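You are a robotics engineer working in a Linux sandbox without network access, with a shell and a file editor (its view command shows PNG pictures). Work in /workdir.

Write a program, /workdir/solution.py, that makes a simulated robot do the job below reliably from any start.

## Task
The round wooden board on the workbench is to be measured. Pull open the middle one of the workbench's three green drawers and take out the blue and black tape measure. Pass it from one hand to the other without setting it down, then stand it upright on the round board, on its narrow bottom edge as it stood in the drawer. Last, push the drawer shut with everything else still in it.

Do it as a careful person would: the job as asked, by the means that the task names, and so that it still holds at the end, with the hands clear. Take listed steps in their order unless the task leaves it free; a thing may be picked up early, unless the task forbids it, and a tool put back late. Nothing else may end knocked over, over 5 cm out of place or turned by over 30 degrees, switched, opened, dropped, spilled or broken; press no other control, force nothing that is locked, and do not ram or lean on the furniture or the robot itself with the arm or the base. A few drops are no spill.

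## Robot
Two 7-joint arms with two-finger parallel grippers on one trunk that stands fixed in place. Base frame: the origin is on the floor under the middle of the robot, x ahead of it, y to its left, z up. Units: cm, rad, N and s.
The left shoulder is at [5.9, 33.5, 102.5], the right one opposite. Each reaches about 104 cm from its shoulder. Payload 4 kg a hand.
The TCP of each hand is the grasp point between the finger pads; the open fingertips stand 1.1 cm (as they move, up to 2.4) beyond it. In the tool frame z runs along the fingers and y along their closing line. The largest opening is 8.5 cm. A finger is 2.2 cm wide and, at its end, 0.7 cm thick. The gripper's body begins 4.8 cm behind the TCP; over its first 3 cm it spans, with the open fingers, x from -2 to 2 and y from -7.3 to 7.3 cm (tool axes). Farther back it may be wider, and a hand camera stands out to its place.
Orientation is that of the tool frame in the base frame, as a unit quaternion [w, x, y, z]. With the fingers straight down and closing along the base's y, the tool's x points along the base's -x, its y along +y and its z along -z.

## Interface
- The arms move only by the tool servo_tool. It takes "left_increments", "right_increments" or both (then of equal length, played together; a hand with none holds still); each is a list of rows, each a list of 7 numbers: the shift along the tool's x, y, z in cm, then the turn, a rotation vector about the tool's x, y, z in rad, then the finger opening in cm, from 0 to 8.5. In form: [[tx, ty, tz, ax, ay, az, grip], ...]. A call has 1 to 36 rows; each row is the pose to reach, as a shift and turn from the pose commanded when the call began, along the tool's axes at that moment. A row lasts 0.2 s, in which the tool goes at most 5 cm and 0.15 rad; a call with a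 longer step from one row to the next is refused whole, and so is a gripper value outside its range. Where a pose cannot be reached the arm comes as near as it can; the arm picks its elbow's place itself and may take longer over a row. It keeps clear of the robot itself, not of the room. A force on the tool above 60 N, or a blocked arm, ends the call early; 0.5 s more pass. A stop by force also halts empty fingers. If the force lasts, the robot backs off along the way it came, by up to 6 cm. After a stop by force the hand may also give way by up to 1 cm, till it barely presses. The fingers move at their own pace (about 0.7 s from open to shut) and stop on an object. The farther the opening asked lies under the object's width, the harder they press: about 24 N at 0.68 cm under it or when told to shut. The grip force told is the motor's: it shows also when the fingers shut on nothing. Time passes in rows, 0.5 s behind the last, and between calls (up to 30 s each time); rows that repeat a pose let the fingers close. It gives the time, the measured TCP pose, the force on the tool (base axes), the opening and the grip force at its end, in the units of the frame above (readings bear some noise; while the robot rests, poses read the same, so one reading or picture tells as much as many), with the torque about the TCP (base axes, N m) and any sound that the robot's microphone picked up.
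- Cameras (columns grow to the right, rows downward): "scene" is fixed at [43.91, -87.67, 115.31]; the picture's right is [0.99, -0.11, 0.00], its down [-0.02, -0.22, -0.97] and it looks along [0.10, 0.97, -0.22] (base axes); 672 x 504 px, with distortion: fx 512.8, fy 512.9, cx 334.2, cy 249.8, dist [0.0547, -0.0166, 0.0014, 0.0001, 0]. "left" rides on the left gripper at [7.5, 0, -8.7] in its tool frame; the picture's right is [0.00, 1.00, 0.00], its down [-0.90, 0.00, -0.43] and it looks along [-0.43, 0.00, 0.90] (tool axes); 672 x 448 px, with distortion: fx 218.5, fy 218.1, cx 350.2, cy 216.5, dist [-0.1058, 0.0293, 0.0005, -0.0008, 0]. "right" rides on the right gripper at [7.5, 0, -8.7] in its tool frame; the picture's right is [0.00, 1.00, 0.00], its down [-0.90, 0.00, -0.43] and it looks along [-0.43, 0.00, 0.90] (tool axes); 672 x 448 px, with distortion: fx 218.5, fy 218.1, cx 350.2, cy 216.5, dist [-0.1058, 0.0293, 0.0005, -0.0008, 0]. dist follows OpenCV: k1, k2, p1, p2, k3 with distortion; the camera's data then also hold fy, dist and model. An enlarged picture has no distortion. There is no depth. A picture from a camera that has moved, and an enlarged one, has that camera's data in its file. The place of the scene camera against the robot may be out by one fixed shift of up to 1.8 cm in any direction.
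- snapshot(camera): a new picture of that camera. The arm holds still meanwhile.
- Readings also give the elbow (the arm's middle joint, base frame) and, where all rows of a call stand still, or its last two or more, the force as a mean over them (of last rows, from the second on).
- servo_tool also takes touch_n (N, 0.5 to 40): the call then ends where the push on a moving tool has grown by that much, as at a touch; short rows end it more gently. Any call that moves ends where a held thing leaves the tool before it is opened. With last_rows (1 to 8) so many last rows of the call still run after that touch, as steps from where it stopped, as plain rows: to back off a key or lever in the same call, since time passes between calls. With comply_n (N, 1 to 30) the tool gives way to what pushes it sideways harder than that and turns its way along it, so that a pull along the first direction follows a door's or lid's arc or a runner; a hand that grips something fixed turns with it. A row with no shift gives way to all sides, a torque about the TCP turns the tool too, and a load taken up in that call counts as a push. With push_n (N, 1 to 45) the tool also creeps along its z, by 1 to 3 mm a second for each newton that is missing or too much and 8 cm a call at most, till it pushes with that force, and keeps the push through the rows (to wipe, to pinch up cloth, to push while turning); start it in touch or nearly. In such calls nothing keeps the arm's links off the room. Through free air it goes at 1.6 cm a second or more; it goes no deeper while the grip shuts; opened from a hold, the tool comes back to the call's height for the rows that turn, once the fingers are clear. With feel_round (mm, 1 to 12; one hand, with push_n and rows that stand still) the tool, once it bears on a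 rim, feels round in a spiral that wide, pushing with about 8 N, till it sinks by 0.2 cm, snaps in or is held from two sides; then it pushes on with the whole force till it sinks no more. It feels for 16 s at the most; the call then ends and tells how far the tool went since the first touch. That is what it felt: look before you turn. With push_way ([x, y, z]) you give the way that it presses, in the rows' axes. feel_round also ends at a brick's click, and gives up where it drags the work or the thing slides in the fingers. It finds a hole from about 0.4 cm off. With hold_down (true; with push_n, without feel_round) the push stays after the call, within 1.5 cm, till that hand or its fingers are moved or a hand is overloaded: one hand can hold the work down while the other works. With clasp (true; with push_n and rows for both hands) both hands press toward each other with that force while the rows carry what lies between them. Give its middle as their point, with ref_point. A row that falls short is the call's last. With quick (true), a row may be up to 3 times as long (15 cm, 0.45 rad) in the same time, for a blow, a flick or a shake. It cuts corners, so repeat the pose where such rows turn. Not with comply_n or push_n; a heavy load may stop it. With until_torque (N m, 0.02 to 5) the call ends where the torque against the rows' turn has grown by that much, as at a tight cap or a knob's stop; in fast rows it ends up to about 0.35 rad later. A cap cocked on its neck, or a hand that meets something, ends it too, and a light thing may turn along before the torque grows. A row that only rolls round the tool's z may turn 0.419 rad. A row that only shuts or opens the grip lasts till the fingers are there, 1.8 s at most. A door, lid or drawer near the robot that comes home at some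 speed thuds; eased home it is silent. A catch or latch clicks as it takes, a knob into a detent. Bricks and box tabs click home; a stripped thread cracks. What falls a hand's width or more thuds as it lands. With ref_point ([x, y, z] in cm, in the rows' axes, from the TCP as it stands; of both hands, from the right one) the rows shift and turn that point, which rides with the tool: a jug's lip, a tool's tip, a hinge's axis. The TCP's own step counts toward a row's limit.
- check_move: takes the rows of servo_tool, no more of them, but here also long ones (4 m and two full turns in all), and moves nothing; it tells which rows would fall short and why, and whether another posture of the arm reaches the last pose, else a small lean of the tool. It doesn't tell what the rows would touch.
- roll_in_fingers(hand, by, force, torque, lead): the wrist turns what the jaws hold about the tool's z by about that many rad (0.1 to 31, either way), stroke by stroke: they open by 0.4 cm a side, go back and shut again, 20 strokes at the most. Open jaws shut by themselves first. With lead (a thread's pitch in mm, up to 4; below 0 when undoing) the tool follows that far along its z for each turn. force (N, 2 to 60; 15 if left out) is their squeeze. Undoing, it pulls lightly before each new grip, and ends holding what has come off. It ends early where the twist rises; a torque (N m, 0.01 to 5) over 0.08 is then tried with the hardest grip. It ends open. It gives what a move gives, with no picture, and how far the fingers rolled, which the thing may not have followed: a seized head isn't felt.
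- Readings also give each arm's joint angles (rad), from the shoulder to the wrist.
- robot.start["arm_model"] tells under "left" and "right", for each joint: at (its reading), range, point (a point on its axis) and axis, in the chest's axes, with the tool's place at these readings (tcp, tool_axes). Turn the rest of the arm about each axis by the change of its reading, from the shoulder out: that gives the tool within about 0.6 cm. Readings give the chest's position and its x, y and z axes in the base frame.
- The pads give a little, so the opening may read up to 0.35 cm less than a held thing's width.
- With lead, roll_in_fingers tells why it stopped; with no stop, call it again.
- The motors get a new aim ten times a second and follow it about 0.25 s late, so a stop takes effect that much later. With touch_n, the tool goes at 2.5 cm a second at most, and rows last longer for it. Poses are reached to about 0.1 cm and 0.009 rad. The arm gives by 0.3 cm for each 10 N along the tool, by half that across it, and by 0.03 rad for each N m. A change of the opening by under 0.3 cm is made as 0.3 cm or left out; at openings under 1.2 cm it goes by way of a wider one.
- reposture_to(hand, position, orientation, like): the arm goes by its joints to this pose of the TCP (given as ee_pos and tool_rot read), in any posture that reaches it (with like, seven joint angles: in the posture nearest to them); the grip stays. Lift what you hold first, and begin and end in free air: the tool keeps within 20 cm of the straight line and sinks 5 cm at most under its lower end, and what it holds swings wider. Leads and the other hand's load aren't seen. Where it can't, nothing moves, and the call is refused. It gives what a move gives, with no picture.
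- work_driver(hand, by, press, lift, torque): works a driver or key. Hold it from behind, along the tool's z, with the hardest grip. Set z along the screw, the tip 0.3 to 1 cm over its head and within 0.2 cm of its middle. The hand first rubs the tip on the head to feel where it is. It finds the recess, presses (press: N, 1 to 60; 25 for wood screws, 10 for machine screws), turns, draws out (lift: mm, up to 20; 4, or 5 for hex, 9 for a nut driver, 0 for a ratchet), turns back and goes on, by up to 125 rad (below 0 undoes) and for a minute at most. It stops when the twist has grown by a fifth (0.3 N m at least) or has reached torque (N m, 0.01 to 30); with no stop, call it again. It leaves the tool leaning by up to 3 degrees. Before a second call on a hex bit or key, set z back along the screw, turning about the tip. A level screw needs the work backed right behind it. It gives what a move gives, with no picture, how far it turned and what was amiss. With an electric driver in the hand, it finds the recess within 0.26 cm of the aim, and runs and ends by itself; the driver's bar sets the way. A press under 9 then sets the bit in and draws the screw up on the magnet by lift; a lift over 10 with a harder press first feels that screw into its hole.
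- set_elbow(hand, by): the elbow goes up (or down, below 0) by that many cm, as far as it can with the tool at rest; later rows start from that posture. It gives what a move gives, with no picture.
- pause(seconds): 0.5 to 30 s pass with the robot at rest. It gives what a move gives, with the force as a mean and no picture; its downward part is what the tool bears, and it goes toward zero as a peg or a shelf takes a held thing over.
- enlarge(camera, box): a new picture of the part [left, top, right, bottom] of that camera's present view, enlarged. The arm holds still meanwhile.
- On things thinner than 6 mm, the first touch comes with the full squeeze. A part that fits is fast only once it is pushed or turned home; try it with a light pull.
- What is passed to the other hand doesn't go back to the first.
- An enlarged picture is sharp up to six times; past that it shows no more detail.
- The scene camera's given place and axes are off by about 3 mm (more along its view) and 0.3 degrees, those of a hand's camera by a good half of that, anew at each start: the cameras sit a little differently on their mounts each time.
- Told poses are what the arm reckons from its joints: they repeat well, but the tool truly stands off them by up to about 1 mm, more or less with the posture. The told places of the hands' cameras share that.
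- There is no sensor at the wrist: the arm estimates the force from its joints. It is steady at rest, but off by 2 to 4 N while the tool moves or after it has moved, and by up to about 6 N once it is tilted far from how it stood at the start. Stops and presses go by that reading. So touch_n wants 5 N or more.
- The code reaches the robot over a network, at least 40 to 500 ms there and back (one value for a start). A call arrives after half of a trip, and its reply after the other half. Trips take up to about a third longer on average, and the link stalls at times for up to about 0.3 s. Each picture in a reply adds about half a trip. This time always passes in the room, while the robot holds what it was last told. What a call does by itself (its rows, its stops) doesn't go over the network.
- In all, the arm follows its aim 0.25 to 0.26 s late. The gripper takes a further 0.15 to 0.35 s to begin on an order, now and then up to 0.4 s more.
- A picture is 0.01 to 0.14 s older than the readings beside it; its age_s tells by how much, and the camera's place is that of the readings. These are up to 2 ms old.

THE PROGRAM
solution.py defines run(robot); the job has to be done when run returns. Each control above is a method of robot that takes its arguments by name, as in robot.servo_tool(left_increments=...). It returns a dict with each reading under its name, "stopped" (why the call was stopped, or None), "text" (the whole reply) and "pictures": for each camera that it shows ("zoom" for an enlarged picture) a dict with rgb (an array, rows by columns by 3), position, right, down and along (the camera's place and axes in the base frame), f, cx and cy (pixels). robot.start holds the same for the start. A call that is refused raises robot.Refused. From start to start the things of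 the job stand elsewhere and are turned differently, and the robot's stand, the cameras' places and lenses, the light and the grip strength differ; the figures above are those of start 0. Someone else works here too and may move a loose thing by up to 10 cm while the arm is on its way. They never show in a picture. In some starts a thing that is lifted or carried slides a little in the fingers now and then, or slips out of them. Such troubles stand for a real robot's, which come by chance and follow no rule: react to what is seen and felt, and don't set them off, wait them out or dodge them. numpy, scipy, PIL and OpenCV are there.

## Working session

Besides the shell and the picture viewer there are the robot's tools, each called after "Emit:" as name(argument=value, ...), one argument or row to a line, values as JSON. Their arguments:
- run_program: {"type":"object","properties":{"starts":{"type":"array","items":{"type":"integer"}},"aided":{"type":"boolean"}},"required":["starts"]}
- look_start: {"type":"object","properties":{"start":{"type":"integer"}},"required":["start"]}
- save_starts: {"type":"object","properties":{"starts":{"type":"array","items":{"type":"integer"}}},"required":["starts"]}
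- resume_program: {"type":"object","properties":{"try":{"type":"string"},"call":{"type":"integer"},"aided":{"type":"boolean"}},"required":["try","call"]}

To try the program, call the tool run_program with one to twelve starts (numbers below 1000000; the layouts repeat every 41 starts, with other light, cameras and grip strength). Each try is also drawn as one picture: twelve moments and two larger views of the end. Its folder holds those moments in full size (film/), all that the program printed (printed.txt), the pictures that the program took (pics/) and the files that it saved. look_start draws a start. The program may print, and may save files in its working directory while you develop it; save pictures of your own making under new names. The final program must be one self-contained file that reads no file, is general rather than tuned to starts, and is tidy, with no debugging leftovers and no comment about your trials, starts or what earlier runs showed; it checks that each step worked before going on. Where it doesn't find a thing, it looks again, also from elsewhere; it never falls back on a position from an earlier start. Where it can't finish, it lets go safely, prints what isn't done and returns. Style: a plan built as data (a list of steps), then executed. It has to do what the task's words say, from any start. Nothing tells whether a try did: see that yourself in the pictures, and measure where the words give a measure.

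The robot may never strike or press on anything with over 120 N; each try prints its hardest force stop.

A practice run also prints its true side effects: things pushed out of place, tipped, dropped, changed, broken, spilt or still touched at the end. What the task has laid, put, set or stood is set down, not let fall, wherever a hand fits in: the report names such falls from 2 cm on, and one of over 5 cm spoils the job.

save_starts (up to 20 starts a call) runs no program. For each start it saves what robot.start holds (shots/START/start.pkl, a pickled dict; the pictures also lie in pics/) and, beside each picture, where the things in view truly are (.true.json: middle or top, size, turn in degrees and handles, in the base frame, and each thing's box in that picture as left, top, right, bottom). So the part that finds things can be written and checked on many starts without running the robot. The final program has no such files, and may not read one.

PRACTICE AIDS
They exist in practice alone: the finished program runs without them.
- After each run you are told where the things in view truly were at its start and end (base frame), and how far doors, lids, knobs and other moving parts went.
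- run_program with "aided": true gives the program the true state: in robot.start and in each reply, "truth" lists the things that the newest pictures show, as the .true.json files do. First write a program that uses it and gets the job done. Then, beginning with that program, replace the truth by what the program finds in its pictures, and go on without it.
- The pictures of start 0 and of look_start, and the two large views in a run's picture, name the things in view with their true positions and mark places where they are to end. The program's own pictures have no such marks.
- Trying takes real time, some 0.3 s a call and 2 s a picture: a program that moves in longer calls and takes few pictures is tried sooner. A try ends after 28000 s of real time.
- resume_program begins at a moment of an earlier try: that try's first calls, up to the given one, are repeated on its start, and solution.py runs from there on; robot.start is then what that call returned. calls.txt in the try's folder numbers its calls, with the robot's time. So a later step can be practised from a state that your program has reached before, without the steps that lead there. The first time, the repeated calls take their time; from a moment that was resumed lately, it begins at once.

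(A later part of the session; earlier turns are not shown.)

View /workdir/m2.png

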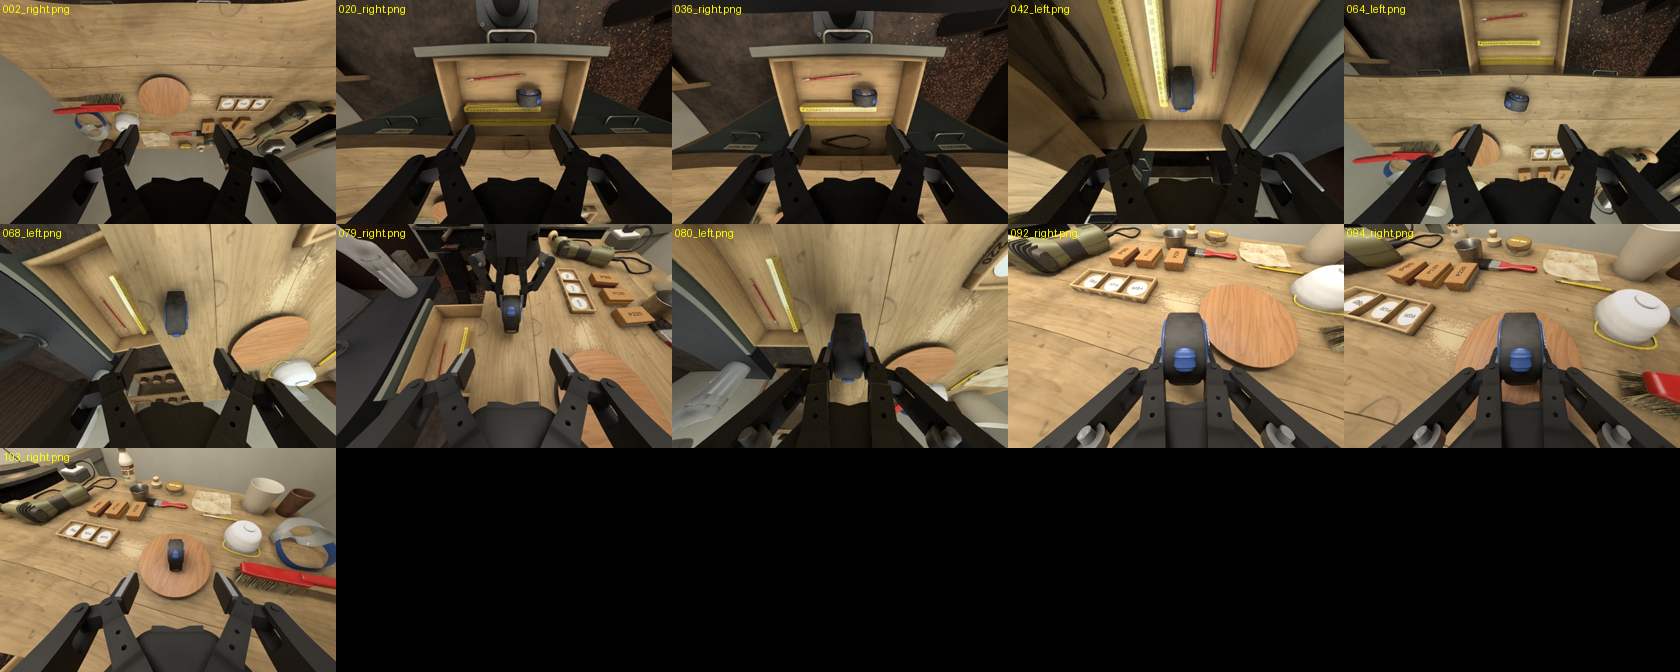

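View /workdir/m.png

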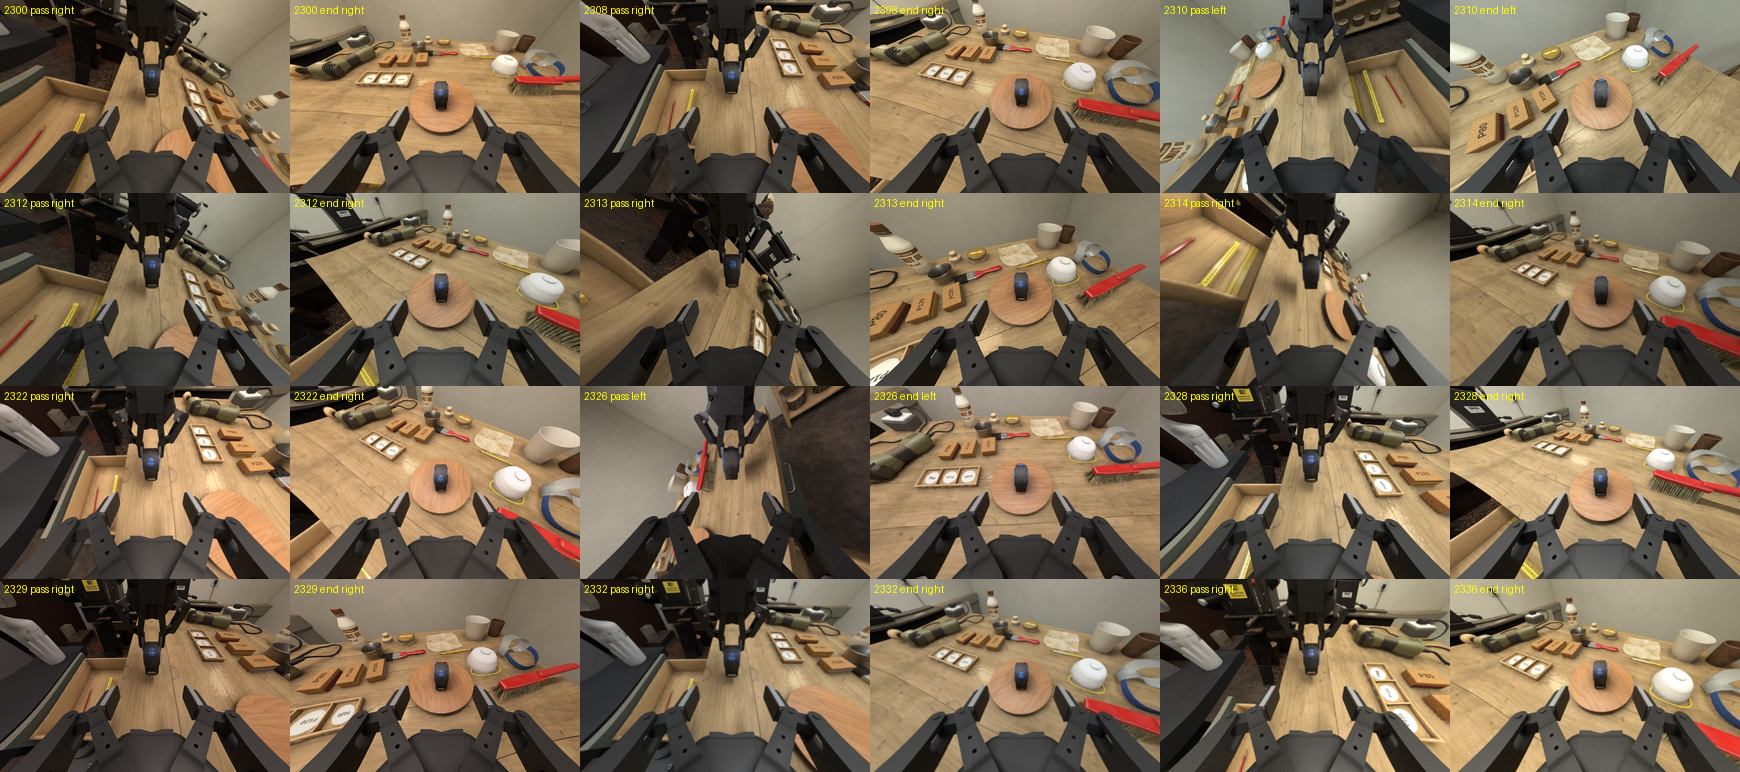

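```bash
cd /workdir && cmp prog.py solution.py && md5sum solution.py && mkdir -p dev/bak6 && cp dev/[a-e]_*.py solution.py dev/bak6/ && python3 -m py_compile solution.py && awk 'length>120' solution.py | wc -l; grep -n "^import\|^from" solution.py; grep -n -i "open(\|pickle\|truth\|imwrite\|\.save\|np\.load\|trial\|debug\|earlier run\|layout\|time\.sleep" solution.py; grep -n "print(" solution.py; sed -n 1,22p solution.py; tail -36 solution.py
```

```text
2aaa3da9c72bf8a4acbf3317c0bb52bb  solution.py
0
7:from collections import namedtuple
8:from contextlib import suppress
9:from functools import lru_cache
10:from itertools import product
12:import cv2
13:import numpy as np
14:from scipy.ndimage import map_coordinates
15:from scipy.optimize import minimize
16:from scipy.spatial import ConvexHull
17:from scipy.spatial.distance import cdist
18:from scipy.spatial.transform import Rotation
436:    def score(lights, width, trial):
437:        return sum(np.nansum(contrast(view, light, trial, rows, width)) for view, light in zip(views, lights))
441:    frame = max((frame @ flat(x, y, 0) for x, y in shifts), key=lambda trial: score(lights, 0.7, trial))
565:    trials = product(np.arange(-3, 5.6, 0.5), np.arange(-2, 2.1, 0.5), np.arange(-48, 49, 12))
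566:    rough = max(np.array(list(trials)), key=score)
606:            trials = [max((flat(x, y, heading, height) @ attitude for x, y in shifts), key=score)
608:            fits += [fit_resting(match, plane, T) for T in sorted(trials, key=score)[-5:]]
1653:                print(f"{name}: {trouble}")
1659:            print("Not done:", "; ".join(name for name, _ in PLAN[number:]))
1661:    print("Done.")
"""Take the tape measure from the middle drawer, pass it between the hands, stand it on the board, shut the drawer.

Lengths are in cm. The bench frame has its origin on the floor under the shut middle drawer's handle, x into the
bench and y along it to the left. The tape frame has its origin in the middle of the reel, x toward the blade's hook,
y across the case and z up.
"""
from collections import namedtuple
from contextlib import suppress
from functools import lru_cache
from itertools import product

import cv2
import numpy as np
from scipy.ndimage import map_coordinates
from scipy.optimize import minimize
from scipy.spatial import ConvexHull
from scipy.spatial.distance import cdist
from scipy.spatial.transform import Rotation

HANDS = ("left", "right")
OTHER = {"left": "right", "right": "left"}
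X, Y, Z = np.eye(3)
                else:
                    self.put_aside(hand)


PLAN = [
    ("find the workbench", Job.find_bench),
    ("find the round board", Job.find_board),
    ("pull the middle drawer open", Job.open_drawer),
    ("open it as far as is needed", Job.open_wider),
    ("take the tape measure out", Job.take_tape),
    ("pass it to the other hand", Job.pass_tape),
    ("stand it on the round board", Job.stand_tape),
    ("push the drawer shut", Job.shut_drawer),
    ("clear the hands", Job.clear_hands),
]
ATTEMPTS = 6


def run(robot):
    job = Job(robot)
    for number, (name, step) in enumerate(PLAN):
        job.body.least_margin = MARGIN
        for _ in range(ATTEMPTS):
            try:
                step(job)
                break
            except (Failed, robot.Refused) as trouble:
                print(f"{name}: {trouble}")
                if isinstance(trouble, Blocked):
                    job.body.least_margin /= 3
        else:
            with suppress(Failed, robot.Refused):
                job.let_go()
            print("Not done:", "; ".join(name for name, _ in PLAN[number:]))
            return
    print("Done.")
```

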